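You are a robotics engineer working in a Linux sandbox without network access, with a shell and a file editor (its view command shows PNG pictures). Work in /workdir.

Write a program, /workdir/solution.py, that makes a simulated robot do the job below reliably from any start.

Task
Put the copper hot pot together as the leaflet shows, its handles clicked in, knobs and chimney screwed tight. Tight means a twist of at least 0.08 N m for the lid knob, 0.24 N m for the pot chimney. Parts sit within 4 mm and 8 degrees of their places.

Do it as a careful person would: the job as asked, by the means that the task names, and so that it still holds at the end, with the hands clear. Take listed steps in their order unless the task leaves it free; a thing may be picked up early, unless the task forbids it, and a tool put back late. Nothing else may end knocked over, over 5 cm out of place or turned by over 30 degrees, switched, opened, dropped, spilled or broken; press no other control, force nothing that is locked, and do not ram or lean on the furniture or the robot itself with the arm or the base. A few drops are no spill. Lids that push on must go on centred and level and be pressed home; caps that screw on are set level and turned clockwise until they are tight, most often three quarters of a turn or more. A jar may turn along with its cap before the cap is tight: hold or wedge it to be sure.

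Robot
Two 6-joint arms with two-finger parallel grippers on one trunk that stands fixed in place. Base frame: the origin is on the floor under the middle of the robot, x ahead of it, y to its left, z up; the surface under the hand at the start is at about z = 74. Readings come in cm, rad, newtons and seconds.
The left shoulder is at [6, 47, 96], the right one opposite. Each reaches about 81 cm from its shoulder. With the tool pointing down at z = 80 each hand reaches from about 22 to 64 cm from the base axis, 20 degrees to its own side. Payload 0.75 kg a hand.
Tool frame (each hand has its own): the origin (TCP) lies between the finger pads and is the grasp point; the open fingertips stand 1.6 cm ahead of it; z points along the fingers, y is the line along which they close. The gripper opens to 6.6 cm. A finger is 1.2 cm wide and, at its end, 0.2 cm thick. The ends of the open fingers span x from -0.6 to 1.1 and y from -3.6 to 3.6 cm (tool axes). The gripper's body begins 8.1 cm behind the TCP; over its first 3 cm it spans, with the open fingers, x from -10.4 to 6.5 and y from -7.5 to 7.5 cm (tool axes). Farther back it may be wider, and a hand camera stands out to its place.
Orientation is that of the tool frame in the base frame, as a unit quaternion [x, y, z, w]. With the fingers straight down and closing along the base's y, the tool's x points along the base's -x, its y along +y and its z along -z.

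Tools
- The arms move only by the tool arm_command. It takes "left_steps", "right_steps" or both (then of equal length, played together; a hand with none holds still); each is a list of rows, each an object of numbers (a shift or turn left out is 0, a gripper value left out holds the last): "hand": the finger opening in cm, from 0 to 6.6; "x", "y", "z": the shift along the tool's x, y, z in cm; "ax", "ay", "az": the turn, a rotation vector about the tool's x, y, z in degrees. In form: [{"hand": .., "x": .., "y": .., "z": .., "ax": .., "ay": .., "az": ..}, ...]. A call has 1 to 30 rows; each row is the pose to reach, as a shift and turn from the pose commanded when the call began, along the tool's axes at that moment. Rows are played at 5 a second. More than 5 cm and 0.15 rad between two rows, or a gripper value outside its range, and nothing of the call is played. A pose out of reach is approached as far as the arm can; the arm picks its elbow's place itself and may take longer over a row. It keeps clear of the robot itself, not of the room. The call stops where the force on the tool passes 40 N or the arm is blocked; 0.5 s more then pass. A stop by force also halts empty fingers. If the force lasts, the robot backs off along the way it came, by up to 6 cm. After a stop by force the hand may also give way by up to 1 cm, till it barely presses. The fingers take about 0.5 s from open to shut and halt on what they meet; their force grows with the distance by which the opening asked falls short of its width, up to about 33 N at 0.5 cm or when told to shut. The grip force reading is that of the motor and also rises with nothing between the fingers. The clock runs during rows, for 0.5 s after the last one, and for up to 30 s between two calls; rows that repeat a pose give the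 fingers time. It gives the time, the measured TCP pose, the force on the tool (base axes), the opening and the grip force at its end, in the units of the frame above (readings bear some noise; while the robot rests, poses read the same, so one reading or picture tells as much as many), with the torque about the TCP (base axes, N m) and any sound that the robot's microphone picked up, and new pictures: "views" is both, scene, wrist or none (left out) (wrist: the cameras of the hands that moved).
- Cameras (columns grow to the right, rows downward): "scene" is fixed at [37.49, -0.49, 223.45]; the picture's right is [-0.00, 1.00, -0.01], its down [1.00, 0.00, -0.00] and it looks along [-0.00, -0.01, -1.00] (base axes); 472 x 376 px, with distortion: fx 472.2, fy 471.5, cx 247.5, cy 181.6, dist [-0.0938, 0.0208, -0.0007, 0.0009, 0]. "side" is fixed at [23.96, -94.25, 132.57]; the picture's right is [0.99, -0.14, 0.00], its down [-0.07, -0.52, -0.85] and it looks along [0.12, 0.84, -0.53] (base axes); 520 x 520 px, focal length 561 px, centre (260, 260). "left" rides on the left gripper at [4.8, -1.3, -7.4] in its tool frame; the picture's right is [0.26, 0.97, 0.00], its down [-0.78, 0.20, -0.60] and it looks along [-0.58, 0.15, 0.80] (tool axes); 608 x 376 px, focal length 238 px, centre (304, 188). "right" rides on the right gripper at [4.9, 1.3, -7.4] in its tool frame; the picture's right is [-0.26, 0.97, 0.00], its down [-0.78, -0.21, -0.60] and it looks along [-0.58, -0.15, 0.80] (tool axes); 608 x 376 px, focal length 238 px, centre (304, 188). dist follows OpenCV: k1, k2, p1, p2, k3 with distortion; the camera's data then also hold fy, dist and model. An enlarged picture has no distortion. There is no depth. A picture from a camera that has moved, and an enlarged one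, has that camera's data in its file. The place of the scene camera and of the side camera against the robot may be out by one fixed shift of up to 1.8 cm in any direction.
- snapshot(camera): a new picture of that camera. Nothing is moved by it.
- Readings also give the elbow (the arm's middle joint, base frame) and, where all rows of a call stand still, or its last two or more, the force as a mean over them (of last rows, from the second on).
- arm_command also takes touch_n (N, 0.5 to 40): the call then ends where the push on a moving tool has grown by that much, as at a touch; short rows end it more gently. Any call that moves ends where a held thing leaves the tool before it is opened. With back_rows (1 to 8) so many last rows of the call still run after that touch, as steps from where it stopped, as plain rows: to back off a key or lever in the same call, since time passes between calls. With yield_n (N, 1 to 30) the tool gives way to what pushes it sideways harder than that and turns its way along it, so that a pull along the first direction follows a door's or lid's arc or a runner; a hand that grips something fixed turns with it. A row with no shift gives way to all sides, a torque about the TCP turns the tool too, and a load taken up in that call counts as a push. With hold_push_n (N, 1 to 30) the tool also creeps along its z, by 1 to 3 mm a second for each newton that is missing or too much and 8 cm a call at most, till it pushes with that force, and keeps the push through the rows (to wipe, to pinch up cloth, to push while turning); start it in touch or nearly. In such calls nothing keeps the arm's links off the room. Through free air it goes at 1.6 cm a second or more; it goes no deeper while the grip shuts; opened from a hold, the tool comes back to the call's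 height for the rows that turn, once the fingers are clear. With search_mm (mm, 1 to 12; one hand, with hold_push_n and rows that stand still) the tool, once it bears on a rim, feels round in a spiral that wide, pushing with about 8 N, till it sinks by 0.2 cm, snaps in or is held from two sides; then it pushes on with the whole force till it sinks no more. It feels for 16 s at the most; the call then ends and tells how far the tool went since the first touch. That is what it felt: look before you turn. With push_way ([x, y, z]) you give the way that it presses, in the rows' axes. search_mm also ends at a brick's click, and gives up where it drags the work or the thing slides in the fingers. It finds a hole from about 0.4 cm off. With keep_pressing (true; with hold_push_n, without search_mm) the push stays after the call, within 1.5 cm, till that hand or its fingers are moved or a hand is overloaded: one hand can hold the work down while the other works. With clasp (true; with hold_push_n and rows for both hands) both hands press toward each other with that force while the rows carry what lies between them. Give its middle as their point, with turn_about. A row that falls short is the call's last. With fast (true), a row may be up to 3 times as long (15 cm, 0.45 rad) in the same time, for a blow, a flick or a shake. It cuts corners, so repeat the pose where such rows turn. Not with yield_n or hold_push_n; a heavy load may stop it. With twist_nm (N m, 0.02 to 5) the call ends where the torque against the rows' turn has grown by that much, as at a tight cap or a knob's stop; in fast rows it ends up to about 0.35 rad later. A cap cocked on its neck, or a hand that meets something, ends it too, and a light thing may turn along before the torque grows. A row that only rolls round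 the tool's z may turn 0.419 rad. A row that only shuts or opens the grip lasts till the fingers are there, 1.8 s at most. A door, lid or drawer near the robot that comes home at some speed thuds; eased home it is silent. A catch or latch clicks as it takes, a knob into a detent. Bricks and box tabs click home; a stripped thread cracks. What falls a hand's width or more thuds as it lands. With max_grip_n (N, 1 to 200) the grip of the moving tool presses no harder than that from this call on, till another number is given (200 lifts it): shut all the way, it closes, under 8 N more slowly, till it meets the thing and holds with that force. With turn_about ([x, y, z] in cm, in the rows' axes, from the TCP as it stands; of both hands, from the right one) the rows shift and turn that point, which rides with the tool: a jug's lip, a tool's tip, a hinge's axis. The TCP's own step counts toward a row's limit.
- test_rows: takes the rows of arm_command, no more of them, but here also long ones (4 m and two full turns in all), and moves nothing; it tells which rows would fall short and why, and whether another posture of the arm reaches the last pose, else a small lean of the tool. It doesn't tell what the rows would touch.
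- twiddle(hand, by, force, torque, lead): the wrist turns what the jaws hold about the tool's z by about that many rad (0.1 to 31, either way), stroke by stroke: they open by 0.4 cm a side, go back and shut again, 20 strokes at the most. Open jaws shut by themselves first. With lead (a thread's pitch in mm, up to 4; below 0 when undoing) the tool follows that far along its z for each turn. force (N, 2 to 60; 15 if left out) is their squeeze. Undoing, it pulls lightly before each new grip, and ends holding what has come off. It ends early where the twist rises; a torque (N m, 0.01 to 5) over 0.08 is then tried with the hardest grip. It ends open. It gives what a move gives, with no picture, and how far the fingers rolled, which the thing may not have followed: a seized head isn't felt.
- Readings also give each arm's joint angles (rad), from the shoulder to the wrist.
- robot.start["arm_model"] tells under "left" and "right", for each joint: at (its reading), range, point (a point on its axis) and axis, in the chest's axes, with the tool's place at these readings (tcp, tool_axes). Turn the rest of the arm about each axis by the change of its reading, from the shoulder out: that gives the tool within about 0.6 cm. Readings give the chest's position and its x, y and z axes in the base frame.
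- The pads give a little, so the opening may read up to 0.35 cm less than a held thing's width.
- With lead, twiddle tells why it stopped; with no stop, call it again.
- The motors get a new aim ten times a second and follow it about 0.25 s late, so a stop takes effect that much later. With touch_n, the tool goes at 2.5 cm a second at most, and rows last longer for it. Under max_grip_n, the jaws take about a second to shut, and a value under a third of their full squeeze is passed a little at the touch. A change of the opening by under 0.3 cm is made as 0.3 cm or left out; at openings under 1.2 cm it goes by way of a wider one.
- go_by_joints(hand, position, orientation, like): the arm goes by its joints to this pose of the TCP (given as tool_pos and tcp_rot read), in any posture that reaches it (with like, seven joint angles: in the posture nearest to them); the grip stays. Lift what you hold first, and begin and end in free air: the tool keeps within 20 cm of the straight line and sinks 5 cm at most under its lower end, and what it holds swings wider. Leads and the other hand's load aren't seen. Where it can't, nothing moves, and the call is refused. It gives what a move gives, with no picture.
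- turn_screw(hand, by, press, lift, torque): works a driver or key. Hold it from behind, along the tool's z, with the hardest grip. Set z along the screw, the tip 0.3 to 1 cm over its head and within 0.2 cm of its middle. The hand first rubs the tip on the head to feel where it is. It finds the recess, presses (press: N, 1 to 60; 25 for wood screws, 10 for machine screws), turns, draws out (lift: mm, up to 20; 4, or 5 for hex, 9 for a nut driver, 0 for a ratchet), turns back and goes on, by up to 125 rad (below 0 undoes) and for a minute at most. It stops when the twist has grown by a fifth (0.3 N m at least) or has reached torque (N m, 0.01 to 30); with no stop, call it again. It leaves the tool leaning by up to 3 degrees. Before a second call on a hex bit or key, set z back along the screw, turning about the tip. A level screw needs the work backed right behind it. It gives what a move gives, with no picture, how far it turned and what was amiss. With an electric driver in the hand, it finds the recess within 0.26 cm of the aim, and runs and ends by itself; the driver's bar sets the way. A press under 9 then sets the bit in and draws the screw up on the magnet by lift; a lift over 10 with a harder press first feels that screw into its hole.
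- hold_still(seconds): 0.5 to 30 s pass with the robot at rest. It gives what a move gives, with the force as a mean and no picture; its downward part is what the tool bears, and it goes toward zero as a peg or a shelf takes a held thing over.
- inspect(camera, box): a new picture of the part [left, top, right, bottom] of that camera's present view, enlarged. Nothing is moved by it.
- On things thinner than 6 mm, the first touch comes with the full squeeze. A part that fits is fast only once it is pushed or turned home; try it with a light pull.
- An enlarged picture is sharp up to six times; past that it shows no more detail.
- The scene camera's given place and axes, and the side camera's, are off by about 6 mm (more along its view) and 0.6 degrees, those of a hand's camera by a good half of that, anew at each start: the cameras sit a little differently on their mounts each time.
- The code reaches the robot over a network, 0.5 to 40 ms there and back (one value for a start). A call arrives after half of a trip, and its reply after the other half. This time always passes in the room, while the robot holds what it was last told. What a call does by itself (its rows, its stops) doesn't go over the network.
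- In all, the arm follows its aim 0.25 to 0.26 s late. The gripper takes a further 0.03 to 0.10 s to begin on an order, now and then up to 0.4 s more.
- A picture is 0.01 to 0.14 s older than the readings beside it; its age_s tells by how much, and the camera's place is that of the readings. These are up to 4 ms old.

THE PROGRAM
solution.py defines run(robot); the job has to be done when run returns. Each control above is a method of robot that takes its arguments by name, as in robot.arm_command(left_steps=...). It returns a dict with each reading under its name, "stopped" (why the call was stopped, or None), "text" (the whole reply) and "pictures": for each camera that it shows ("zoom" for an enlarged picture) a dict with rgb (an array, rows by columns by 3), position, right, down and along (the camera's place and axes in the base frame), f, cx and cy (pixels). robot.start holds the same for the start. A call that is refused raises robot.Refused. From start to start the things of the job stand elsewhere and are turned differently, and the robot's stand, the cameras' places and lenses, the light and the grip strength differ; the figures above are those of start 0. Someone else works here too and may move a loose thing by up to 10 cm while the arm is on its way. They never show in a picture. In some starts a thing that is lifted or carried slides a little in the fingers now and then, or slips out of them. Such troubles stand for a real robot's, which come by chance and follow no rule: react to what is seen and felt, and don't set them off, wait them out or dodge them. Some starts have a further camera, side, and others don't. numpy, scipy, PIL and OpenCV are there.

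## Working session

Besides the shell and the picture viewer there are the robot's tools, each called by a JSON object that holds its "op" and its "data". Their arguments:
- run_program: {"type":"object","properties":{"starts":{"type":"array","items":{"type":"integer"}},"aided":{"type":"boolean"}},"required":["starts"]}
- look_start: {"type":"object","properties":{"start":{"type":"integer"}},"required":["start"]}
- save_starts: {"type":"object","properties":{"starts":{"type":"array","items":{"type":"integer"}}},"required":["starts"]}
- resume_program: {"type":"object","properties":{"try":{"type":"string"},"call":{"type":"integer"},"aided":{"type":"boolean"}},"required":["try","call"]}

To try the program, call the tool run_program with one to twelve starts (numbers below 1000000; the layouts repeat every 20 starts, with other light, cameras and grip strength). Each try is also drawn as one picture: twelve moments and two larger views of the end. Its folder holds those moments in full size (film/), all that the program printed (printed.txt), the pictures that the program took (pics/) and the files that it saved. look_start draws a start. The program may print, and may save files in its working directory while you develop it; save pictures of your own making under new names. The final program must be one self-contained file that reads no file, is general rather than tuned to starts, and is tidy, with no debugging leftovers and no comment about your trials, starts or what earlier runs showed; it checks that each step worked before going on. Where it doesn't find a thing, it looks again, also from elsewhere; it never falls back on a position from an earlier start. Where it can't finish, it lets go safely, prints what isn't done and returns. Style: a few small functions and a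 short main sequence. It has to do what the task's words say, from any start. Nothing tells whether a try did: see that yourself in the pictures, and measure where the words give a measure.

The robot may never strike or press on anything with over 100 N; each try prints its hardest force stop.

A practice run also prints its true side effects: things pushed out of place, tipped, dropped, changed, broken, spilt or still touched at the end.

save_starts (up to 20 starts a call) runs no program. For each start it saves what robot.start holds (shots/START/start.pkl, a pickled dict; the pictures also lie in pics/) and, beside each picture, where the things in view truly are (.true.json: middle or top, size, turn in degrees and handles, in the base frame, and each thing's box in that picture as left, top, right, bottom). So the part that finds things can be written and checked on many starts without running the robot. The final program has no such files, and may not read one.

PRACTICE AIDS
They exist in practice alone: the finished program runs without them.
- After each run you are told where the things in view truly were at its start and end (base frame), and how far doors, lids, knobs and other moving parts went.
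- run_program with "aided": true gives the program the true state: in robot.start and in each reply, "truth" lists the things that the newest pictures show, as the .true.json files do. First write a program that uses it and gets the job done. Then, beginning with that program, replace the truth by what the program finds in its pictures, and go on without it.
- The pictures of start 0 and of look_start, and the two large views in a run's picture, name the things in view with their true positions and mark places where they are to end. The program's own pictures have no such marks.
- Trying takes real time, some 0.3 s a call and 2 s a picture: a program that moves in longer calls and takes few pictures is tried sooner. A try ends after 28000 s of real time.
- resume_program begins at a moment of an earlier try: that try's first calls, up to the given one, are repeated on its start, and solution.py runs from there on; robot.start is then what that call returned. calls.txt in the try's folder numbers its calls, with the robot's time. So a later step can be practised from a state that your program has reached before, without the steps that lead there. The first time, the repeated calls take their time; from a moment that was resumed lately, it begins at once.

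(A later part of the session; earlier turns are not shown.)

```bash
cd /workdir/dev; cat d_arm.py e_world.py
```

```text
# ---------------------------------------------------------------- the arms

JOINTS = [0, 1, 3, 4, 5, 6]
LEVER = np.array([1, 1, 1, 10, 10, 10.])
STIFFNESS = np.array([43, 265, 227, 78, 37, 10.4])
# A joint rests off its aim (mrad) by its sag, and trails it by its friction; both grow with the reach of the
# upper arm, the forearm and the hand (columns: constant, then per cm of each).
SAG = np.array([[0, 0, 0, 0], [.08, .523, .464, .266], [.04, 0, .256, -.084], [0, 0, 0, 0], [-.57, 0, 0, .274], [0, 0, 0, 0]])
DRAG = np.array([[3.2, 0, 0, 0], [8.4, .28, .2, .13], [7.3, 0, 0, 0], [1.6, 0, 0, 0], [2.5, 0, 0, .03], [3, 0, 0, 0]])
STIR, ROLL_DRAG = np.array([1.4, 1.3, 3, .5, 1.7, 1]) / 1000, .04


class Arm:
    """An arm with its soft joints; errors holds those of its joint angles, of its foot's place and of its tool."""

    def __init__(self, robot, side):
        self.robot, self.side = robot, side
        start, model = robot.start, robot.start["arm_model"][side]
        chest = frame_of(start["chest axes"], start["chest position"])
        self.zero, self.pivots = np.array(model["at"])[JOINTS], apply(chest, model["point"])[JOINTS]
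        axes = np.array(model["axis"])[JOINTS] @ chest[:3, :3].T
        self.axes, self.home = axes / norm(axes, axis=1, keepdims=True), chest @ frame_of(model["tool_axes"], model["tcp"])
        self.shoulder, self.mount = self.pivots[1], inv(self.home) @ camera_of(start["pictures"][side])
        self.clockwise = np.sign(self.axes[5] @ self.home[:3, 2])
        self.errors, self.carrier, self.q = np.zeros(15), None, self.zero
        self.aim, self.in_step, self.clicked = self.zero, False, False
        self.note(start)

    def chain(self, q):
        """Tool poses, Jacobians and joint places for rows of joint angles, as the robot reckons them."""
        q = np.atleast_2d(q)
        turn, shift, axes, places = np.eye(3)[None], np.zeros((len(q), 3)), [], []
        for axis, pivot, angle in zip(self.axes, self.pivots, (q - self.zero).T):
            places.append(turn @ pivot + shift)
            turn = turn @ Rotation.from_rotvec(angle[:, None] * axis).as_matrix()
            shift = places[-1] - turn @ pivot
            axes.append(turn @ axis)
        T = np.tile(np.eye(4), (len(q), 1, 1))
        T[:, :3, :3], T[:, :3, 3] = turn, shift
        T, axes, places = T @ self.home, np.stack(axes, 1), np.stack(places, 1)
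        return T, np.concatenate([np.cross(axes, T[:, None, :3, 3] - places), axes], 2).transpose(0, 2, 1), places

    def true_chain(self, q):
        T, J, places = self.chain(q + np.radians(self.errors[:6]))
        return pose(self.errors[6:9]) @ T @ pose(self.errors[9:12], self.errors[12:]), J, places + self.errors[6:9]

    @property
    def pose(self):
        return self.true_chain(self.q)[0][0]

    def slopes(self):
        """How the tool moves with each of the errors."""
        T, J, places = [a[0] for a in self.true_chain(self.q)]
        return np.c_[np.r_[np.radians(np.cross(places, J[3:].T).T), J[3:]], np.eye(6, 3), adjoint(T)]

    def amend(self, step):
        self.errors = self.errors + step

    def solve(self, goals, q, chain=None, rounds=12, damping=.02):
        """Joint angles near q for rows of poses, and by how much they miss them."""
        q = np.atleast_2d(q) + np.zeros((len(goals), 6))
        for _ in range(rounds):
            T, J, _ = (chain or self.true_chain)(q)
            miss, J = gap_between(T, goals) * LEVER, J * LEVER[:, None]
            back = J.transpose(0, 2, 1)
            step = np.linalg.solve(back @ J + damping ** 2 * np.eye(6), back @ miss[..., None])[..., 0]
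            q = q + step / np.maximum(1, abs(step[:, :5]).max(1, keepdims=True) / .4)
            q[:, 2] = np.maximum(q[:, 2], .3)
        return q, norm(miss, axis=1)

    def postures(self, goals):
        """The usual posture (elbow up, hand hanging) for rows of poses, and by how much it misses them."""
        out = goals[:, :2, 3] - 20 * goals[:, :2, 2] - self.shoulder[:2]
        then = self.pivots[4, :2] - self.shoulder[:2]
        swing = wrap(np.arctan2(out[:, 1], out[:, 0]) - np.arctan2(then[1], then[0]), 2 * np.pi)
        q = np.tile([self.zero[0], .4, 1.6, 0, 1.1, 0], (len(goals), 1))
        q[:, 0] += swing * self.axes[0, 2]
        hand = np.swapaxes(self.true_chain(q)[0][:, :3, :3], 1, 2) @ goals[:, :3, :3]
        q[:, 5] = np.arctan2(hand[:, 1, 0] - hand[:, 0, 1], hand[:, 0, 0] + hand[:, 1, 1]) * self.clockwise
        q, miss = self.solve(goals, q, rounds=12, damping=.3)
        q[:, 5] = wrap(q[:, 5], 2 * np.pi)
        return q, miss

    def strain(self, goals):
        """How awkward these poses are: a stretched elbow, a straight wrist, or a joint near its end."""
        q, miss = self.postures(goals)
        over = lambda excess: np.maximum(excess, 0)
        return (100 * over(miss - .02) + 12 * over(1.25 - q[:, 2]) ** 2 + 25 * over(.65 - q[:, 4]) ** 2
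                + 30 * over(abs(q[:, 5]) - 2.6) ** 2 + 30 * over(q[:, 4] - 1.9) ** 2 + 30 * over(q[:, 2] - 2.7) ** 2)

    def note(self, reply):
        """Takes in the readings of a reply."""
        read = lambda name: np.array(reply[f"{self.side}_{name}"])
        T = pose(read("tool_pos"), Rotation.from_quat(read("tcp_rot")).as_rotvec(degrees=True))
        self.q = self.solve(T[None], read("joint angles")[JOINTS], self.chain, 3, .5)[0][0]
        self.gap, self.force, self.torque = float(read("finger_gap")), read("ft_force"), read("torque")

    def note_camera(self, picture):
        self.q = self.solve((camera_of(picture) @ inv(self.mount))[None], self.q, self.chain, 3, .5)[0][0]

    def lag(self, q, way, push):
        """How far the joints stay off their aims while they turn these ways (-1 to 1) and the tool pushes (N)."""
        T, J, places = self.chain(q)
        outward = np.cross(J[:, 3:, 1], (0, 0, 1))
        stations = np.stack([places[:, 1], places[:, 2], places[:, 4], T[:, :3, 3]], 1)
        reach = np.c_[np.ones(len(q)), (np.diff(stations, axis=1) * outward[:, None]).sum(2)]
        bent = (np.array(push)[:, None] * J[:, :3]).sum(1) / 100 / STIFFNESS
        return (reach @ SAG.T - way * (reach @ DRAG.T)) / 1000 - bent

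    def call(self, control, **arguments):
        """After a stop the commanded pose is known only roughly."""
        try:
            reply = getattr(self.robot, control)(**arguments)
        except self.robot.Refused as refusal:
            raise Mishap(f"a move was refused: {refusal}")
        self.note(reply)
        self.clicked = self.clicked or any(sound in reply["text"] for sound in ("click", "snap"))
        if reply["stopped"]:
            self.aim, self.in_step = self.at_ease(), False
        return reply

    def at_ease(self):
        """The joint aims that hold the arm where it is, with no push."""
        return self.q - self.lag(self.q[None], 0, (0, 0, 0))[0]

    def swing_to(self, aim):
        """Goes by the joints through free air, which also makes the commanded pose known."""
        T = self.chain(aim)[0][0]
        self.aim, self.in_step = aim, True
        self.call("go_by_joints", hand=self.side, position=T[:3, 3].tolist(),
                  orientation=Rotation.from_matrix(T[:3, :3]).as_quat().tolist(), like=np.insert(aim, 2, 0).tolist())

    def play(self, aims, rest=0, hand=None, **options):
        """Sends joint aims as rows."""
        aims = np.vstack([aims] + [aims[-1]] * rest)
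        for part in np.split(aims, range(30, len(aims), 30)):
            rows = [dict(zip(("x", "y", "z", "ax", "ay", "az", "hand"), [*D[:3, 3].tolist(), *turn_of(D).tolist()]
                             + [hand] * (hand is not None))) for D in inv(self.chain(self.aim)[0]) @ self.chain(part)[0]]
            self.aim = part[-1]
            reply = self.call("arm_command", **{self.side + "_steps": rows}, **options)
            if reply["stopped"]:
                raise Mishap(f"the {self.side} arm stopped: {reply['stopped']}")
        return reply

    def follow(self, path, speed, rest=2, push=(0, 0, 0), **options):
        """Runs along rows of joint angles at a speed in cm/s, with each joint's aim ahead by its lag."""
        way = np.clip(np.diff(np.vstack([self.q, path]), axis=0) * len(path) / STIR, -1, 1)
        aims = np.vstack([self.aim, path - self.lag(path, way, push)])
        sent, meant = [gap_between(T[:-1], T[1:]) for T in (self.chain(aims)[0], self.chain(np.vstack([self.q, path]))[0])]
        rows = np.max([norm(sent[:, :3], axis=1) / 4.3, norm(sent[:, 3:], axis=1) / .13, norm(meant[:, :3], axis=1) * 5 / speed], 0)
        rows = np.r_[0, np.cumsum(rows + 1e-9)]
        times = np.linspace(0, rows[-1], int(rows[-1]) + 2)[1:]
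        return self.play(np.array([np.interp(times, rows, a) for a in aims.T]).T, rest, **options)

    def line(self, q, end, count=12, level=True):
        """Joint angles between two postures that keep the tool on a straight line, and what it holds level."""
        share = np.linspace(0, 1, count + 1)[:, None]
        path = q + share * (end - q)
        poses = self.true_chain(path)[0]
        poses[:, :3, 3] = poses[0, :3, 3] + share * (poses[-1, :3, 3] - poses[0, :3, 3])
        if level:
            yaw = np.unwrap([yaw_of(T) for T in poses @ inv(poses[0])], period=360)[-1]
            turns = pose(turn=share * (0, 0, yaw)) @ pose(turn=share * turn_of(at(yaw=-yaw) @ poses[-1] @ inv(poses[0])))
            poses[:, :3, :3] = (turns @ poses[0])[:, :3, :3]
        return self.solve(poses[1:], path[1:], rounds=8, damping=.5)[0]

    def move(self, *goals, speed=18., **options):
        """Goes through the poses on straight lines."""
        q, path = self.q, []
        for goal in goals:
            near = norm(gap_between(self.true_chain(q)[0][0], goal) * LEVER) < 4
            end, miss = self.solve(goal[None], q, rounds=5, damping=.3) if near else self.postures(goal[None])
            if miss[0] > 1:
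                raise Mishap(f"a pose is out of the {self.side} arm's reach")
            path.append(self.line(q, end[0]))
            q = end[0]
        return self.follow(np.vstack(path), speed, **options)

    def reach(self, goal, point=(0, 0, 0), within=.1, speed=10., tries=4, **options):
        """Goes to a pose and corrects till a point of the tool is there, sideways most of all."""
        for _ in range(tries):
            self.move(goal, speed=speed, **options)
            miss = norm((apply(goal, point) - apply(self.pose, point)) * (1, 1, .4))
            if miss < within:
                break
        return miss

    def grip(self, gap, rest=2, force=200.):
        self.play(self.aim[None], rest, float(gap), max_grip_n=force)

    def roll(self, by):
        """Turns the wrist alone (rad, clockwise); gives the torque that it then meets."""
        self.play(self.aim + np.outer(np.linspace(0, by, int(abs(by) / .35) + 2)[1:], np.eye(6)[5] * self.clockwise))
        return self.torque[2] - ROLL_DRAG

    @property
    def rolled(self):
        return self.aim[5] * self.clockwise


# ---------------------------------------------------------------- what is known of the room

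TABLE, TRAY = 74., 74.4
GRAIN = np.array([.012, .012, .012, .08, .08, .08])
WOBBLE = np.array([.03, .03, .03, .12, .12, .1])


class Thing:
    """A shape (or a camera) whose pose is known in the frame of what carries it."""

    def __init__(self, kind, local, carrier=None):
        self.kind, self.shape, self.local, self.carrier = kind, SHAPES.get(kind), local, carrier
        self.placed, self.confirmed, self.base, self.seat = False, False, None, None

    @property
    def pose(self):
        return self.carrier.pose @ self.local if self.carrier else self.local

    @property
    def goal(self):
        """Where a part is to end: at its seat on its base."""
        return self.base.pose @ self.seat

    @property
    def offset(self):
        return inv(self.goal) @ self.pose

    def slopes(self):
        return adjoint(self.pose)

    def amend(self, step):
        self.local = self.local @ pose(step[:3], step[3:])


class World:
    """The arms, cameras and things, with one covariance for all their errors (a Kalman filter)."""

    def __init__(self, robot):
        self.robot, self.slots, self.doubt, self.things = robot, {}, np.zeros((0, 0)), []
        self.arms = self.left, self.right = Arm(robot, "left"), Arm(robot, "right")
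        self.lenses = {name: (one["f"], (one["cx"], one["cy"]), np.array(one["rgb"].shape[1::-1]))
                       for name, one in robot.start["pictures"].items()}
        self.overhead = self.add(Thing("camera", camera_of(robot.start["pictures"]["scene"])), [1.2, 1.2, 1.4, .5, .5, .5])
        for arm in self.arms:
            self.add(arm, [.9, .5, .6, 2.5, 1.8, 1.8, .6, .3, .2, .08, .08, .1, .3, .3, .5])
            arm.eye = self.add(Thing("camera", arm.mount, arm), [.25, .25, .35, .3, .3, .3])
            arm.fingers, arm.last_look = self.add(Thing("fingers", np.eye(4), arm), np.zeros(6)), arm.q

    def add(self, member, spread):
        self.slots[member] = np.arange(len(spread)) + len(self.doubt)
        self.doubt = np.pad(self.doubt, (0, len(spread)))
        self.blur(member, spread)
        if getattr(member, "shape", None):
            self.things.append(member)
        return member

    def blur(self, member, spread, frame=None):
        """Adds doubt along and about a member's own axes, or those of a frame."""
        k, root = self.slots[member][-len(spread):], np.diag(spread)
        if frame is not None:
            root = adjoint(inv(member.pose) @ frame) @ root
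        self.doubt[np.ix_(k, k)] += root @ root.T

    def hand_over(self, thing, carrier, T, spread, frame=None):
        """The thing is now at T on a new carrier (None is the table)."""
        thing.carrier, thing.local = carrier, inv(carrier.pose) @ T if carrier else T
        self.doubt[self.slots[thing]] = self.doubt[:, self.slots[thing]] = 0
        self.blur(thing, spread, frame)

    def flip(self, thing):
        """A thing turns out to stand half a turn round."""
        k, signs = self.slots[thing], np.array([-1, -1, 1, -1, -1, 1])
        thing.local = thing.local @ at(yaw=180)
        self.doubt[k] *= signs[:, None]
        self.doubt[:, k] *= signs

    def other(self, arm):
        return self.left if arm is self.right else self.right

    def all(self, kind):
        return [thing for thing in self.things if thing.kind == kind]

    def family(self, thing):
        """A thing and all that rests on it."""
        return [thing] + [kin for child in self.things if child.carrier is thing for kin in self.family(child)]

    def slopes(self, thing, eye):
        """How a thing moves, in its own frame and as seen by a camera, with each of the errors."""
        slopes = np.zeros((6, len(self.doubt)))
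        for member, sign in ((thing, 1), (eye, -1)):
            while member:
                slopes[:, self.slots[member]] += sign * member.slopes()
                member = member.carrier
        return adjoint(inv(thing.pose)) @ slopes

    def gain(self, things, eye):
        slopes = np.vstack([self.slopes(thing, eye) for thing in things])
        doubt = slopes @ self.doubt @ slopes.T + np.diag(np.tile(GRAIN ** 2, len(things)))
        return slopes, doubt, self.doubt @ slopes.T @ inv(doubt)

    def amend(self, step):
        for member, k in self.slots.items():
            member.amend(step[k])

    def outlines(self, view, things, most=350):
        """The visible marks of those of the things that show."""
        arm = view.eye.carrier
        if arm:
            arm.fingers.shape = Shape(*finger_pieces(arm.gap))
        solids = [view.solid(thing.shape, thing.pose) for thing in ([arm.fingers] if arm else []) + self.things]
        marks = {thing: view.outline(thing.shape, thing.pose, solids, 6. if thing.shape.radius > 9 else 4.) for thing in things}
        if arm and arm.fingers in marks:
            marks[arm.fingers] = marks[arm.fingers][marks[arm.fingers][:, 0, 2] > -3.3]
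        return {thing: m[::len(m) // most + 1] for thing, m in marks.items() if len(m) >= 8}

    def marks_of(self, view, leader, group):
        """The visible marks of a group of things, in the frame of one of them."""
        marks = [apply(inv(leader.pose) @ thing.pose, m) for thing, m in self.outlines(view, group).items()]
        return np.vstack(marks + [np.zeros((0, 2, 3))])

    def spot(self, view, thing, spreads, frame):
        """How well a thing shows in a picture. Where it shows badly, and well after a motion in a frame within
        one of the spreads, it is taken to have moved."""
        marks, inner = self.marks_of(view, thing, self.family(thing)), inv(frame) @ thing.pose
        if len(marks) < 20:
            return 1.
        marks, doubt = apply(inner, marks), adjoint(inner) @ self.gain([thing], view.eye)[1] @ adjoint(inner).T

        def best_within(spread, count):
            motion = view.search(marks, frame, doubt + np.diag(spread) ** 2, count, .008)
            T = frame @ pose(motion[:3], motion[3:])
            return view.agreement(marks, T[None])[0], T @ inner

        best = near = best_within(np.zeros(6), 600)[0]
        mark('spot', kind=thing.kind, near=near, count=len(marks))
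        for spread, bad, good in zip(spreads, (.45, .2), (.4, .5)):
            score, T = best_within(spread, 3000) if best < bad else (0, None)
            if score > max(best + .15, good):
                mark('spot', kind=thing.kind, far=score, motion=gap_between(thing.pose, T) * (1, 1, 1, 57, 57, 57))
                best, thing.local = score, thing.local @ inv(thing.pose) @ T
                self.blur(thing, np.multiply(spread, .5), frame)
        return best

    def scan_yaw(self, view, thing, half):
        """Finds how a nearly round thing is turned, from those of its lines that move when it turns."""
        start, tries, found = thing.local, pose(turn=span(15, 1.)[:, None] * (0, 0, 1)), []
        for yaw in span(half - 15, 30):
            thing.local = start @ at(yaw=yaw)
            marks = self.marks_of(view, thing, self.family(thing))
            pull = abs(view.evidence(marks, thing.pose, 2)[0][:, 5])
            score = view.agreement(marks[pull > .25 * np.percentile(pull, 97)], thing.pose @ tries, 1.5)
            found.append((score.max(), thing.local @ tries[score.argmax()]))
        thing.local = max(found, key=lambda one: one[0])[1]
        mark('yaw', by=yaw_of(inv(start) @ thing.local), scores=np.array([one[0] for one in found]))

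    def refine(self, view, things, sought=(), reaches=(6, 3, 3)):
        """Fits the things to a picture, after a search for each (leader, followers, count) of sought.

        Returns how well each one agrees with the picture."""
        total = np.zeros(len(self.doubt))
        for leader, group, count in sought:
            _, doubt, gain = self.gain([leader], view.eye)
            step = gain @ view.search(self.marks_of(view, leader, group), leader.pose, doubt, count)
            self.amend(step)
            total += step
        marks = self.outlines(view, things)
        for reach in reaches if marks else ():
            slopes, doubt, gain = self.gain(marks, view.eye)
            J, offsets, strength = zip(*[view.evidence(m, thing.pose, reach) for thing, m in marks.items()])
            motion, information = settle(block_diag(*J), np.vstack(offsets), np.vstack(strength), inv(doubt),
                                         -slopes @ total, np.geomspace(reach / 2, max(.7, reach / 6), 8))
            step = gain @ (motion + slopes @ total) - total
            self.amend(step)
            total += step
        if marks:
            self.doubt -= gain @ (doubt - inv(information)) @ gain.T
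            self.doubt = (self.doubt + self.doubt.T) / 2
        return {thing: view.agreement(m, thing.pose[None])[0] for thing, m in marks.items()}

    def picture(self, name, eye, points):
        """A new picture; if points are given, an enlarged one of the part that shows them."""
        if points is None:
            return self.robot.snapshot(camera=name)["pictures"][name]
        (f, centre, full), local = self.lenses[name], apply(inv(eye.pose), points)
        uv = f * local[:, :2] / np.maximum(local[:, 2:], 1) + centre
        size = full * min(1, (np.ptp(uv, axis=0) / full).max())
        corner = np.clip((uv.min(0) + uv.max(0) - size) / 2, 0, full - size)
        return self.robot.inspect(camera=name, box=np.r_[corner, corner + size].astype(int).tolist())["pictures"]["zoom"]

    def hand_view(self, arm, about=None):
        """The picture of a hand's camera, or an enlarged one of the 15 cm about a point."""
        ends = None if about is None else about + np.outer((-7.5, 7.5), arm.eye.pose[:3, 0])
        picture = self.picture(arm.side, arm.eye, ends)
        arm.note_camera(picture)
        self.blur(arm, WOBBLE * min(1.5, .3 + 3 * norm(arm.q - arm.last_look) ** .5))
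        arm.last_look = arm.q
        return View(picture, arm.eye)

    def overhead_view(self, T=None, half=(0, 0)):
        """The scene camera's picture, or an enlarged one of a rectangle about T."""
        corners = None if T is None else apply(T, lattice([-half[0], half[0]], [-half[1], half[1]], [0, 6]))
        return View(self.picture("scene", self.overhead, corners), self.overhead)
```

```bash
cd /workdir/dev; cat f_survey.py g_plan.py h_moves.py
```

```text
# ---------------------------------------------------------------- finding things with the scene camera

KIT = {"lid": 2, "pan": 1, "chimney": 1, "cap": 1, "pipe": 1, "charcoal": 1, "grate": 1, "knob": 2, "divider": 4, "handle": 2}
# The turn after which a thing looks the same from above, and the turn between two tries; the others are round.
TURNS = {"tray": (180, 3), "lid": (360, 10), "pan": (360, 8), "grate": (60, 20), "charcoal": (60, 15),
         "divider": (180, 10), "handle": (180, 15)}


def flat(xy, yaw=0.):
    """A spread for something that stands on the table."""
    return [xy, xy, .03, .1, .1, yaw]


def tints(view):
    return np.moveaxis(np.log(cv2.GaussianBlur(view.rgb.astype(np.float32), (0, 0), .8) + 6), 2, 0)


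def cue(view, kind):
    """Where the top of a thin part may show (0 to 1): a handle's is golden, a divider's is a bright line."""
    red, _, blue = tints(view)
    if kind == "handle":
        return np.clip((red - blue - np.median(red - blue) - .15) / .4, 0, 1)
    return np.clip((cv2.morphologyEx(blue, cv2.MORPH_TOPHAT, np.ones((7, 7))) - .15) / .6, 0, 1) * (kind == "divider")


def on_level(view, pixels, z):
    rays = np.c_[(pixels - view.centre) / view.f, np.ones(len(pixels))] @ view.camera[:3, :3].T
    return view.camera[:3, 3] + rays * (z - view.camera[2, 3]) / rays[:, 2:]


def silhouette(view, shape, T):
    mask = np.zeros(view.rgb.shape[:2], np.uint8)
    for face in np.round(view.pixels(view.solid(shape, T)) * 4).astype(np.int32):
        cv2.fillConvexPoly(mask, face, 1, shift=2)
    return mask


def erase(view, things):
    """Takes the edges that these things explain out of a picture."""
    for thing in things:
        mask = cv2.dilate(silhouette(view, thing.shape, thing.pose), np.ones((5, 5))) > 0
        view.dx[mask] = view.dy[mask] = 0
    view.fields = {}


def candidates(view, kind, T, half, count=1, step=.4, shape=None):
    """The poses within a rectangle about T where a shape fits the picture best, with their scores."""
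    shape, (period, turn), hint = shape or SHAPES[kind], TURNS.get(kind, (1e-3, 1e-3)), cue(view, kind)
    top = np.c_[np.linspace(-1, 1, 9) * (2.6 if kind == "divider" else 1.4), np.zeros(9), np.full(9, shape.points[:, 2].max() - .1)]
    wide = round(.8 * step * view.f / norm(view.camera[:3, 3] - T[:3, 3]) + .5)

    def score(poses, T, blur, most):
        uv = view.project(top @ poses[:, :3, :3].transpose(0, 2, 1) + poses[:, None, :3, 3]).astype(np.float32)
        lit = cv2.remap(cv2.dilate(hint, np.ones((blur, blur))), uv, None, cv2.INTER_LINEAR).mean(1)
        return view.agreement(view.outline(shape, T, [view.solid(shape, T)], 2.), poses, blur, most) + .7 * lit

    places, yaws = apply(T, lattice(span(half[0], step), span(half[1], step), [0])), np.arange(0, period, turn)
    tries, found = [pose(places, (0, 0, yaw)) for yaw in yaws], []
    scores = np.array([score(poses, at(*T[:3, 3], yaw), wide, 50 if len(places) > 200 else 400) for poses, yaw in zip(tries, yaws)])
    for _ in range(count):
        k, place = np.unravel_index(scores.argmax(), scores.shape)
        scores[:, norm(places - places[place], axis=1) < 2] = -1
        best = tries[k][place]
        for share in (1, .3):
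            near = lattice(*[span(1.5 * step, .5 * step)] * 2, [0], [0], [0], span(turn, turn / 3)) * share
            near = best @ pose(near[:, :3], near[:, 3:])
            fine = score(near, best, 1, 300)
            best = near[fine.argmax()]
        found.append((fine.max(), best))
    return found


def find_trays(world, view):
    red, green, blue = tints(view)
    green = np.minimum(green - red, 1.5 * (green - blue) + .15)
    mask = cv2.morphologyEx((green > .55 * np.percentile(green, 96)).astype(np.uint8), cv2.MORPH_OPEN, np.ones((2, 2)))
    mask = cv2.morphologyEx(mask, cv2.MORPH_CLOSE, np.ones((5, 5)))
    for outline in cv2.findContours(mask, cv2.RETR_EXTERNAL, cv2.CHAIN_APPROX_NONE)[0]:
        centre, sides, _ = cv2.minAreaRect(on_level(view, outline[:, 0], TRAY)[:, :2].astype(np.float32))
        if 28 < min(sides) and max(sides) < 38 and centre[0] > 25:
            world.add(Thing("tray", candidates(view, "tray", at(*centre, TABLE), (1.5, 1.5))[0][1]), flat(5, 5))


def find_front(world, view):
    """Where the table's front edge runs: the first long straight edge before the trays."""
    trays = np.array([tray.pose[:2, 3] for tray in world.all("tray")])
    marks = np.array([[(0, y, 0), (0, y + .05, 0)] for y in np.linspace(trays[:, 1].min(), trays[:, 1].max(), 120)])
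    tries = lattice(trays[:, 0].min() - np.arange(16, 26, .15), [0], [TABLE], [0], [0], span(3, .3))
    score = view.agreement(marks, pose(tries[:, :3], tries[:, 3:]))
    return tries[np.argmax(score > .9 * score.max()), 0]


def survey(world):
    """Finds the trays, the pot and the parts."""
    whole = world.overhead_view()
    find_trays(world, whole)
    trays = world.all("tray")
    views = [world.overhead_view(tray.pose, (18, 17)) for tray in trays]
    rough = candidates(whole, "pot", at(45, np.mean([tray.pose[1, 3] for tray in trays]), TABLE), (20, 20), 1, .6)[0][1]
    close = world.overhead_view(rough, (13, 13))
    world.pot = world.add(Thing("pot", candidates(close, "pot", rough, (2.4, 2.4))[0][1]), flat(5, 5))
    world.scan_yaw(close, world.pot, 90)
    for view in [close] + views:
        world.refine(view, [world.pot] + trays, reaches=(4, 2))
    world.front = find_front(world, whole)
    plain = [copy.deepcopy(view, {id(view.eye): view.eye}) for view in views]
    for view in plain:
        erase(view, [world.pot])
    for kind, count in KIT.items():
        found = [(*one, tray) for view, tray in zip(plain, trays)
                 for one in candidates(view, kind, tray.pose @ at(z=TRAY - TABLE), (15.5, 14.5), count + 2)]
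        for score, T, tray in sorted(found, key=lambda one: -one[0]):
            if score > .3 and len(world.all(kind)) < count and all(norm(T[:2, 3] - t.pose[:2, 3]) > 2.5 for t in world.all(kind)):
                world.add(Thing(kind, inv(tray.pose) @ T, tray), flat(4, 5))
        for view in plain:
            erase(view, world.all(kind))
    for lid in world.all("lid"):
        world.add(Thing("stud", at(0, -6.46), lid), flat(.02))
    for view in views:
        world.refine(view, world.things, reaches=(2, 2))


def find_again(world, thing):
    """Finds a thing that may have been moved, in an enlarged picture from above."""
    half, T = 13 + thing.shape.radius, upright(thing.pose, TABLE if thing is world.pot else TRAY)
    view = world.overhead_view(T, (half, half))
    plain = copy.deepcopy(view, {id(view.eye): view.eye})
    erase(plain, [t for t in world.things if t not in world.family(thing) and t.carrier not in world.arms])
    whole = Shape(*[put((t.shape.points, t.shape.faces), inv(thing.pose) @ t.pose) for t in world.family(thing)])
    score, found = candidates(plain, thing.kind, T, (12, 12), shape=whole)[0]
    mark('again', kind=thing.kind, score=score, by=(inv(T) @ found)[:2, 3], yaw=yaw_of(inv(T) @ found))
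    if score < .25:
        raise Mishap(f"the {thing.kind} is not to be found")
    period = TURNS.get(thing.kind, (1e-3,))[0]
    trays = [tray for tray in world.all("tray") if (abs(apply(inv(tray.pose), found[:3, 3])[:2]) < (17, 16)).all()]
    found = at(*found[:2, 3], TRAY if trays else TABLE, yaw_of(T) + wrap(yaw_of(found) - yaw_of(T), period))
    thing.confirmed = norm(found[:2, 3] - T[:2, 3]) < .8
    world.hand_over(thing, trays[0] if trays else None, found, flat(1, 4))
    if thing is world.pot:
        world.scan_yaw(view, thing, 60)
    world.refine(view, world.things, reaches=(2, 2))
    world.blur(thing, flat(.15, 1))


# ---------------------------------------------------------------- choosing grips and ways

Part = namedtuple("Part", "point width headings depth rest aside", defaults=(0., (0, 0)))
ROUND = range(0, 360, 15)
# Where a part is gripped, its width there, the headings to take it from, how deep it goes into its seat, how far
# above that it may come to rest before it is pressed or screwed home, and how it keeps off the pot's tube on the way.
PARTS = {"pot": Part((0, 0, 14.1), 6.06, range(15, 360, 30), 1.), "pan": Part((0, -7.17, 2.05), 1.6, range(45, 136, 15), 1.),
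         "grate": Part((0, 0, 7.2), .96, ROUND, 6.12), "charcoal": Part((0, 0, 6.7), 3.55, range(30, 360, 60), 7.76),
         "divider": Part((0, 0, 4.1), .26, [180], 4.5, aside=(.3, 0)), "handle": Part((0, 0, 5.15), .78, [0, 180], 1.36, .6),
         "lid": Part((0, -6.46, 2.4), .56, ROUND, .9, aside=(0, -.4)), "knob": Part((0, 0, 1.85), 2.76, ROUND, 1.3, .3),
         "chimney": Part((0, 0, 5.7), 5.06, ROUND, 1.1, .7), "pipe": Part((0, 0, 3.8), 5.06, ROUND, 1.02),
         "cap": Part((0, 0, 2.7), 1.76, ROUND, .75)}
# The least torque (N m) of a tight thread, and the height at which the part is held to turn it.
THREADS = {"knob": (.08, 1.4), "chimney": (.24, 5.7)}
PAD, BACK = at(z=.9), at(z=-4)
PITCHES = (-15, 0, 8, 16, 24, 31, 38)
PLATFORM = lattice([10, 14, 18], span(60, 1.5), [83])


def grips(kind, pitches=PITCHES):
    """The tool's poses in a part's frame."""
    part, pitches = PARTS[kind], [0] if kind in THREADS else pitches
    return np.array([hand_pose(np.add(part.point, (0, 0, abs(pitch) / 150)), heading, pitch) @ inv(PAD)
                     for pitch in pitches for heading in part.headings])


def opening(kind):
    return min(6.6, PARTS[kind].width + 1.8)


def obstacles(world, without=()):
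    return np.vstack([PLATFORM] + [apply(t.pose, t.shape.cloud) for t in world.things if t not in without])


def crowding(tool, gap, cloud):
    """A cost for points that come near the fingers, the gripper's body or its camera."""
    x, y, z = apply(inv(tool), cloud[norm(cloud - tool[:3, 3], axis=1) < 19]).T
    up, y = np.clip(1.6 - z, 0, 6.4) / 6.4, abs(y)
    fingers = np.max([-.6 - 1.9 * up - x, x - 1.1 - 1.75 * up, y - gap / 2 - .3 - 2.8 * up, gap / 2 - y, z - 1.6], 0)
    body = np.max([-10.4 - x, x - 6.5, y - 7.5, z + 8.1], 0)
    room = np.min([fingers, body - .4, np.sqrt((x - 4.8) ** 2 + y ** 2 + (z + 8.4) ** 2) - 2.8], initial=9)
    return 6 * max(.8 - room, 0) ** 2 + 30 * max(-room, 0)


def awkwardness(arm, poses):
    """The strain of an array of poses, each different one worked out once."""
    flat_poses = poses.reshape(-1, 4, 4)
    _, first, back = np.unique(np.round(flat_poses * 30).reshape(-1, 16), axis=0, return_index=True, return_inverse=True)
    return arm.strain(flat_poses[first])[back].reshape(poses.shape[:-2])


def choose(world, arm, thing, goals, holds, extra=0.):
    """The cheapest way for an arm to take a thing and bring it to one of the goals: its cost, grip and goal."""
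    kind, cloud = thing.kind, obstacles(world, world.family(thing))
    before = at(0, -15, 2) if kind == "pan" else at(z=PARTS[kind].depth + 1.5)
    picks, places = thing.pose @ holds, goals[:, None] @ holds
    cost = (np.maximum(awkwardness(arm, picks), awkwardness(arm, at(z=3) @ picks)) + 2 * (1 + holds[:, 2, 2]) / .15
            + np.maximum(awkwardness(arm, places), awkwardness(arm, (goals @ before)[:, None] @ holds))
            + .3 * norm((picks - places)[..., :2, 0], axis=-1) + np.reshape(extra, (-1, 1)))
    best = np.inf, None, None
    for k in np.argsort(cost, axis=None)[:250]:
        g, h = np.unravel_index(k, cost.shape)
        if cost[g, h] >= best[0]:
            break
        total = cost[g, h] + crowding(picks[h], opening(kind), cloud) + crowding(places[g, h], opening(kind) - .8, cloud)
        if total < best[0]:
            best = total, holds[h], goals[g]
    return best


def hand_points(gap):
    """Points on the fingertips and on the underside of the gripper and its camera."""
    return np.vstack([lattice([-.6, 1.1], [-gap / 2, gap / 2], [1.6]), lattice([-2, 2.4], [-gap / 2 - 2, gap / 2 + 2], [-3]),
                      lattice(np.linspace(-10.4, 6.5, 7), np.linspace(-7.5, 7.5, 7), [-8.1]), lattice([3, 7], [-2, 2], [-6])])


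def skyline(cloud):
    """A function that gives the greatest height within about 2 cm of places."""
    cell = lambda places: tuple(np.clip(np.round(places[..., :2] + (0, 100)), 0, 199).astype(int).T)
    top = np.full((200, 200), TRAY)
    np.maximum.at(top, cell(cloud), cloud[:, 2])
    top = cv2.dilate(top, cv2.getStructuringElement(cv2.MORPH_ELLIPSE, (5, 5)))
    return lambda places: top[cell(places)].T


def way_over(world, arm, goal, margin=2.5):
    """Joint angles that take the tool, with what it holds, over everything between it and a pose."""
    load = world.family(arm)[1:]
    points = np.vstack([hand_points(arm.gap)] + [apply(inv(arm.pose) @ t.pose, t.shape.cloud) for t in load])
    end, miss = arm.postures(goal[None])
    if miss[0] > 1:
        raise Mishap(f"a place is out of the {arm.side} arm's reach")
    path = np.vstack([arm.q, arm.line(arm.q, end[0], 30, bool(load))])
    poses = arm.true_chain(path)[0]
    swept = points @ poses[:, :3, :3].transpose(0, 2, 1) + poses[:, None, :3, 3]
    level = poses[:, 2, 3] + np.maximum((skyline(obstacles(world, load))(swept) + margin - swept[..., 2]).max(1), 0)
    level = np.minimum(np.maximum.accumulate(level), np.maximum.accumulate(level[::-1])[::-1])
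    poses[:, 2, 3] = (level - .6 * norm(poses[:, None, :2, 3] - poses[:, :2, 3], axis=2)).max(1)
    return arm.solve(poses, path, rounds=6, damping=.3)[0]


# ---------------------------------------------------------------- taking, carrying and letting go

# Spreads of a thing as it is gripped, after it has slid a little or a lot in the fingers, and when it sits askew.
IN_GRIP, SLID = (.08, .03, .08, .5, .7, .5), [(.3, .02, .4, .5, 4, 1), (.5, .02, .8, 1, 15, 5)]
ASKEW = [(.2, .2, .5, 3, 3, 3), (.6, .6, 2, 10, 10, 10)]


def look(world, arm, *sought, about=None):
    """Fits all things to a new picture of a hand's camera, in which the sought ones have to show."""
    view = world.hand_view(arm, about)
    for thing in sought:
        held = thing.carrier is arm
        spreads = SLID if held else ASKEW if thing in world.family(world.pot)[1:] else [flat(.5, 3)]
        if world.spot(view, thing, spreads, arm.pose @ PAD if held else thing.pose) < (.1 if held or thing.confirmed else .25):
            raise Mishap(f"the {thing.kind} is not where it should be")
    world.refine(view, world.things, [(thing, world.family(thing), 1000) for thing in sought])
    return view


def focus(thing):
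    """Where a close look at a part goes; a lid needs the whole picture."""
    return None if thing.kind == "lid" else apply(thing.pose, thing.shape.middle)


def travel(world, arm, goal, speed=16.):
    """Goes up, over everything and down to a pose."""
    path = way_over(world, arm, goal)
    top, end = arm.true_chain(path[[0, -1]])[0]
    if top[2, 3] > arm.pose[2, 3] + .5:
        arm.follow(arm.line(arm.q, path[0], 4), 8., rest=1)
    if not arm.in_step:
        arm.swing_to(arm.aim)
    arm.follow(path[1:], speed, rest=1)
    if norm(arm.pose[:2, 3] - end[:2, 3]) > 2.5:
        raise Mishap(f"the {arm.side} hand met something on its way")
    if norm(arm.pose[:3, 3] - goal[:3, 3]) > .5:
        arm.move(goal, speed=7.)


def park(world, arm):
    """Takes a hand back over the robot's stand, out of the way and out of the scene camera's sight."""
    side = np.sign(arm.shoulder[1])
    goal = hand_pose((11, 27 * side, 105), -90 * side)
    if norm(arm.pose[:2, 3] - goal[:2, 3]) > 5:
        travel(world, arm, goal, 24.)


def held_by(world, arm):
    return next((thing for thing in world.things if thing.carrier is arm), None)


def holds(arm, thing):
    return -.45 < arm.gap - PARTS[thing.kind].width < .3 and arm.gap > .08


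def take(world, arm, thing, hold):
    """Grips a thing."""
    near = lambda: thing.pose @ hold @ at(z=-2.4)
    travel(world, arm, thing.pose @ hold @ BACK)
    look(world, arm, thing)
    arm.reach(near(), within=.2, tries=2)
    look(world, arm, thing, about=apply(thing.pose, PARTS[thing.kind].point))
    arm.reach(near(), within=.15, tries=2, hand=opening(thing.kind))
    if arm.reach(thing.pose @ hold, speed=4., within=.12, tries=3) > .35:
        raise Mishap(f"the fingers do not get round the {thing.kind}")
    arm.grip(0, rest=5)
    arm.clicked = False
    if not holds(arm, thing):
        raise Mishap(f"the fingers closed to {arm.gap:.2f} cm on the {thing.kind}")
    if thing.carrier:
        world.blur(thing.carrier, flat(.08, .3))
    off = inv(arm.pose) @ thing.pose @ hold
    centred = pose(off[:3, 3] * (1, 0, 1), turn_of(off) * (0, 1, 0))
    world.hand_over(thing, arm, arm.pose @ centred @ inv(hold), IN_GRIP, arm.pose @ PAD)


def lift(world, arm, thing):
    """Draws a gripped part straight up, out of its holder, and sees how it lies in the fingers."""
    arm.move(at(z=3) @ arm.pose, speed=4.)
    look(world, arm, thing, about=focus(thing))


def let_go(world, arm, thing, carrier, T):
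    """Opens the fingers and draws them back; the thing is then at T."""
    arm.play(arm.at_ease()[None], 1)
    arm.grip(min(6.6, PARTS[thing.kind].width + 1), rest=3)
    world.hand_over(thing, carrier, T, (.15, .15, .1, .7, .7, 1.5))
    thing.confirmed = False
    arm.move(arm.pose @ BACK, speed=6.)
    arm.grip(6.6)


def tool_for(thing, T):
    """The tool's pose that brings a held thing to T."""
    return T @ inv(thing.local)


def put_down(world, arm, thing, goal):
    travel(world, arm, tool_for(thing, goal @ at(z=3)))
    look(world, arm, thing)
    arm.reach(tool_for(thing, goal @ at(z=.5)), within=.25, speed=5., tries=2)
    arm.move(tool_for(thing, goal @ at(z=-.2)), speed=2.)
    let_go(world, arm, thing, None, upright(thing.pose, goal[2, 3]))
    look(world, arm, thing)


# ---------------------------------------------------------------- first looks

def calibrate(world, arm):
    """Learns how a hand and its camera really stand, from its fingers and from the tray on its side."""
    tray = min(world.all("tray"), key=lambda t: abs(t.pose[1, 3] - arm.shoulder[1]))
    travel(world, arm, hand_pose((tray.pose[0, 3] - 14, tray.pose[1, 3], 96)))
    view = world.hand_view(arm)
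    world.refine(view, [arm.fingers], [(arm.fingers, [arm.fingers], 600)], (6, 4, 3))
    world.refine(view, world.things, [(tray, world.things, 5000)])
    travel(world, arm, hand_pose((tray.pose[0, 3] - 4, tray.pose[1, 3], 93), 90 * np.sign(arm.shoulder[1])))
    world.refine(world.hand_view(arm), [arm.fingers] + world.things, [(tray, world.things, 1500)])


def find_door(world):
    """From above the pot looks the same both ways round; a look under its bowl tells where the door is."""
    pot = world.pot
    tries = [(arm, turn, pot.pose @ at(yaw=turn) @ hand_pose((0, -20, 14), 90)) for arm in world.arms for turn in (0, 180)]
    arm, turn, goal = min(tries, key=lambda one: one[0].strain(one[2][None])[0])
    park(world, world.other(arm))
    travel(world, arm, goal)
    if turn:
        world.flip(pot)
    view = look(world, arm, pot)
    marks = view.outline(pot.shape, pot.pose, [view.solid(pot.shape, pot.pose)], 1.)
    rails = marks[(marks[:, 0, 2] < 1.2) & (abs(marks[:, 0, 0]) < 2.7) & (abs(marks[:, 1, 1] - marks[:, 0, 1]) > .049)]
    score = view.agreement(rails, np.array([pot.pose @ at(yaw=yaw) for yaw in span(2, .5)])).max()
    mark('door', score=score)
    if score < 0:
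        world.flip(pot)


# ---------------------------------------------------------------- the pot's place

def work_place(world):
    """A place between the trays, near the table's front, that both arms reach and where the pot can turn."""
    rims = np.vstack([apply(tray.pose, tray.shape.cloud) for tray in world.all("tray")])
    places = lattice([max(world.front + 9.5, 31.5)], span(20, .25), [TABLE])
    room = norm(places[:, None, :2] - rims[:, :2], axis=2).min(1)
    left, right = [norm(places[:, :2] - arm.shoulder[:2], axis=1) for arm in world.arms]
    return places[np.argmin(abs(left - right - 8) + 20 * np.maximum(14.1 - room, 0))]


def move_pot(world, yaw):
    """Brings the pot to the work place and turns it to a yaw, in as many grips as that takes."""
    pot, place = world.pot, work_place(world)
    for _ in range(6):
        way = place - pot.pose[:3, 3]
        if norm(way) < 1.5 and abs(wrap(yaw_of(pot.pose) - yaw)) < 7:
            return

        def steady(holds):
            """The pot tips unless it is drawn along the line on which the fingers close."""
            return holds[(abs((pot.pose @ holds)[:, :3, 1] @ way) > .85 * norm(way)) | (norm(way) < 2)]

        short = np.arange(-180, 180, 15)
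        turned = (np.array([at(*place, yaw + one) for one in short]), steady(grips("pot", (0, 8, 16))),
                  4 * (short != 0) + abs(short) / 45)
        plain = at(*place, yaw_of(pot.pose))[None], steady(grips("pot")), 9 if norm(way) > 2 else 99
        arm, (_, hold, goal) = min([(arm, choose(world, arm, pot, *plan)) for arm in world.arms for plan in (turned, plain)],
                                   key=lambda one: one[1][0])
        park(world, world.other(arm))
        take(world, arm, pot, hold)
        slide_pot(world, arm, goal)
    raise Mishap("the pot does not get to the work place")


def walk_round(arm, turn):
    """Turns the gripped pot. It takes more torque than the fingers have, unless it is pushed to and fro meanwhile."""
    centre, start, count = at(*apply(arm.pose, PAD[:3, 3])), arm.pose, int(abs(turn) / 10) + 2
    for k in range(1, count + 2):
        side, T = (-1) ** k, centre @ at(yaw=turn * min(k / count, 1)) @ inv(centre) @ start
        arm.move(T @ at(y=1.5 * side * (k <= count)), speed=5., rest=2 * (k > count), push=1.8 * side * T[:3, 1])


def slide_pot(world, arm, goal):
    """Slides the gripped pot to a place, then turns it. It is too heavy to lift, and it lags behind the fingers."""
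    pot = world.pot
    for stage in range(7):
        now = upright(pot.pose, TABLE)
        way, turn = (goal - now)[:3, 3], yaw_of(inv(now) @ goal)
        crept = norm(apply(inv(PAD) @ pot.local, PARTS["pot"].point)) > .45 or tilt_of(pot.pose) > 2.5
        drawn = norm(way) > 2 or abs(turn) < 5
        end = (pose(way) if drawn else goal @ inv(now)) @ arm.pose
        aslant = drawn and abs(arm.pose[:3, 1] @ way) < .7 * norm(way)
        if stage and (crept or aslant or norm(way) < 1.2 and abs(turn) < 5) or arm.strain(end[None])[0] > 25:
            break
        if drawn:
            arm.move(end, speed=5., push=1.8 * way / norm(way))
        else:
            rolled = np.degrees(arm.q[5] - arm.postures(end[None])[0][0, 5]) * arm.clockwise
            walk_round(arm, np.clip(rolled + wrap(turn - rolled), -95, 95))
        world.hand_over(pot, arm, upright(pot.pose, TABLE), (.3, .1, .2, .7, 2, 2), arm.pose @ PAD)
        view = world.hand_view(arm)
        world.scan_yaw(view, pot, 15 if drawn else 45)
        world.refine(view, world.family(pot), [(pot, world.family(pot), 2500)])
    let_go(world, arm, pot, None, upright(pot.pose, TABLE))
    look(world, arm, pot)
```

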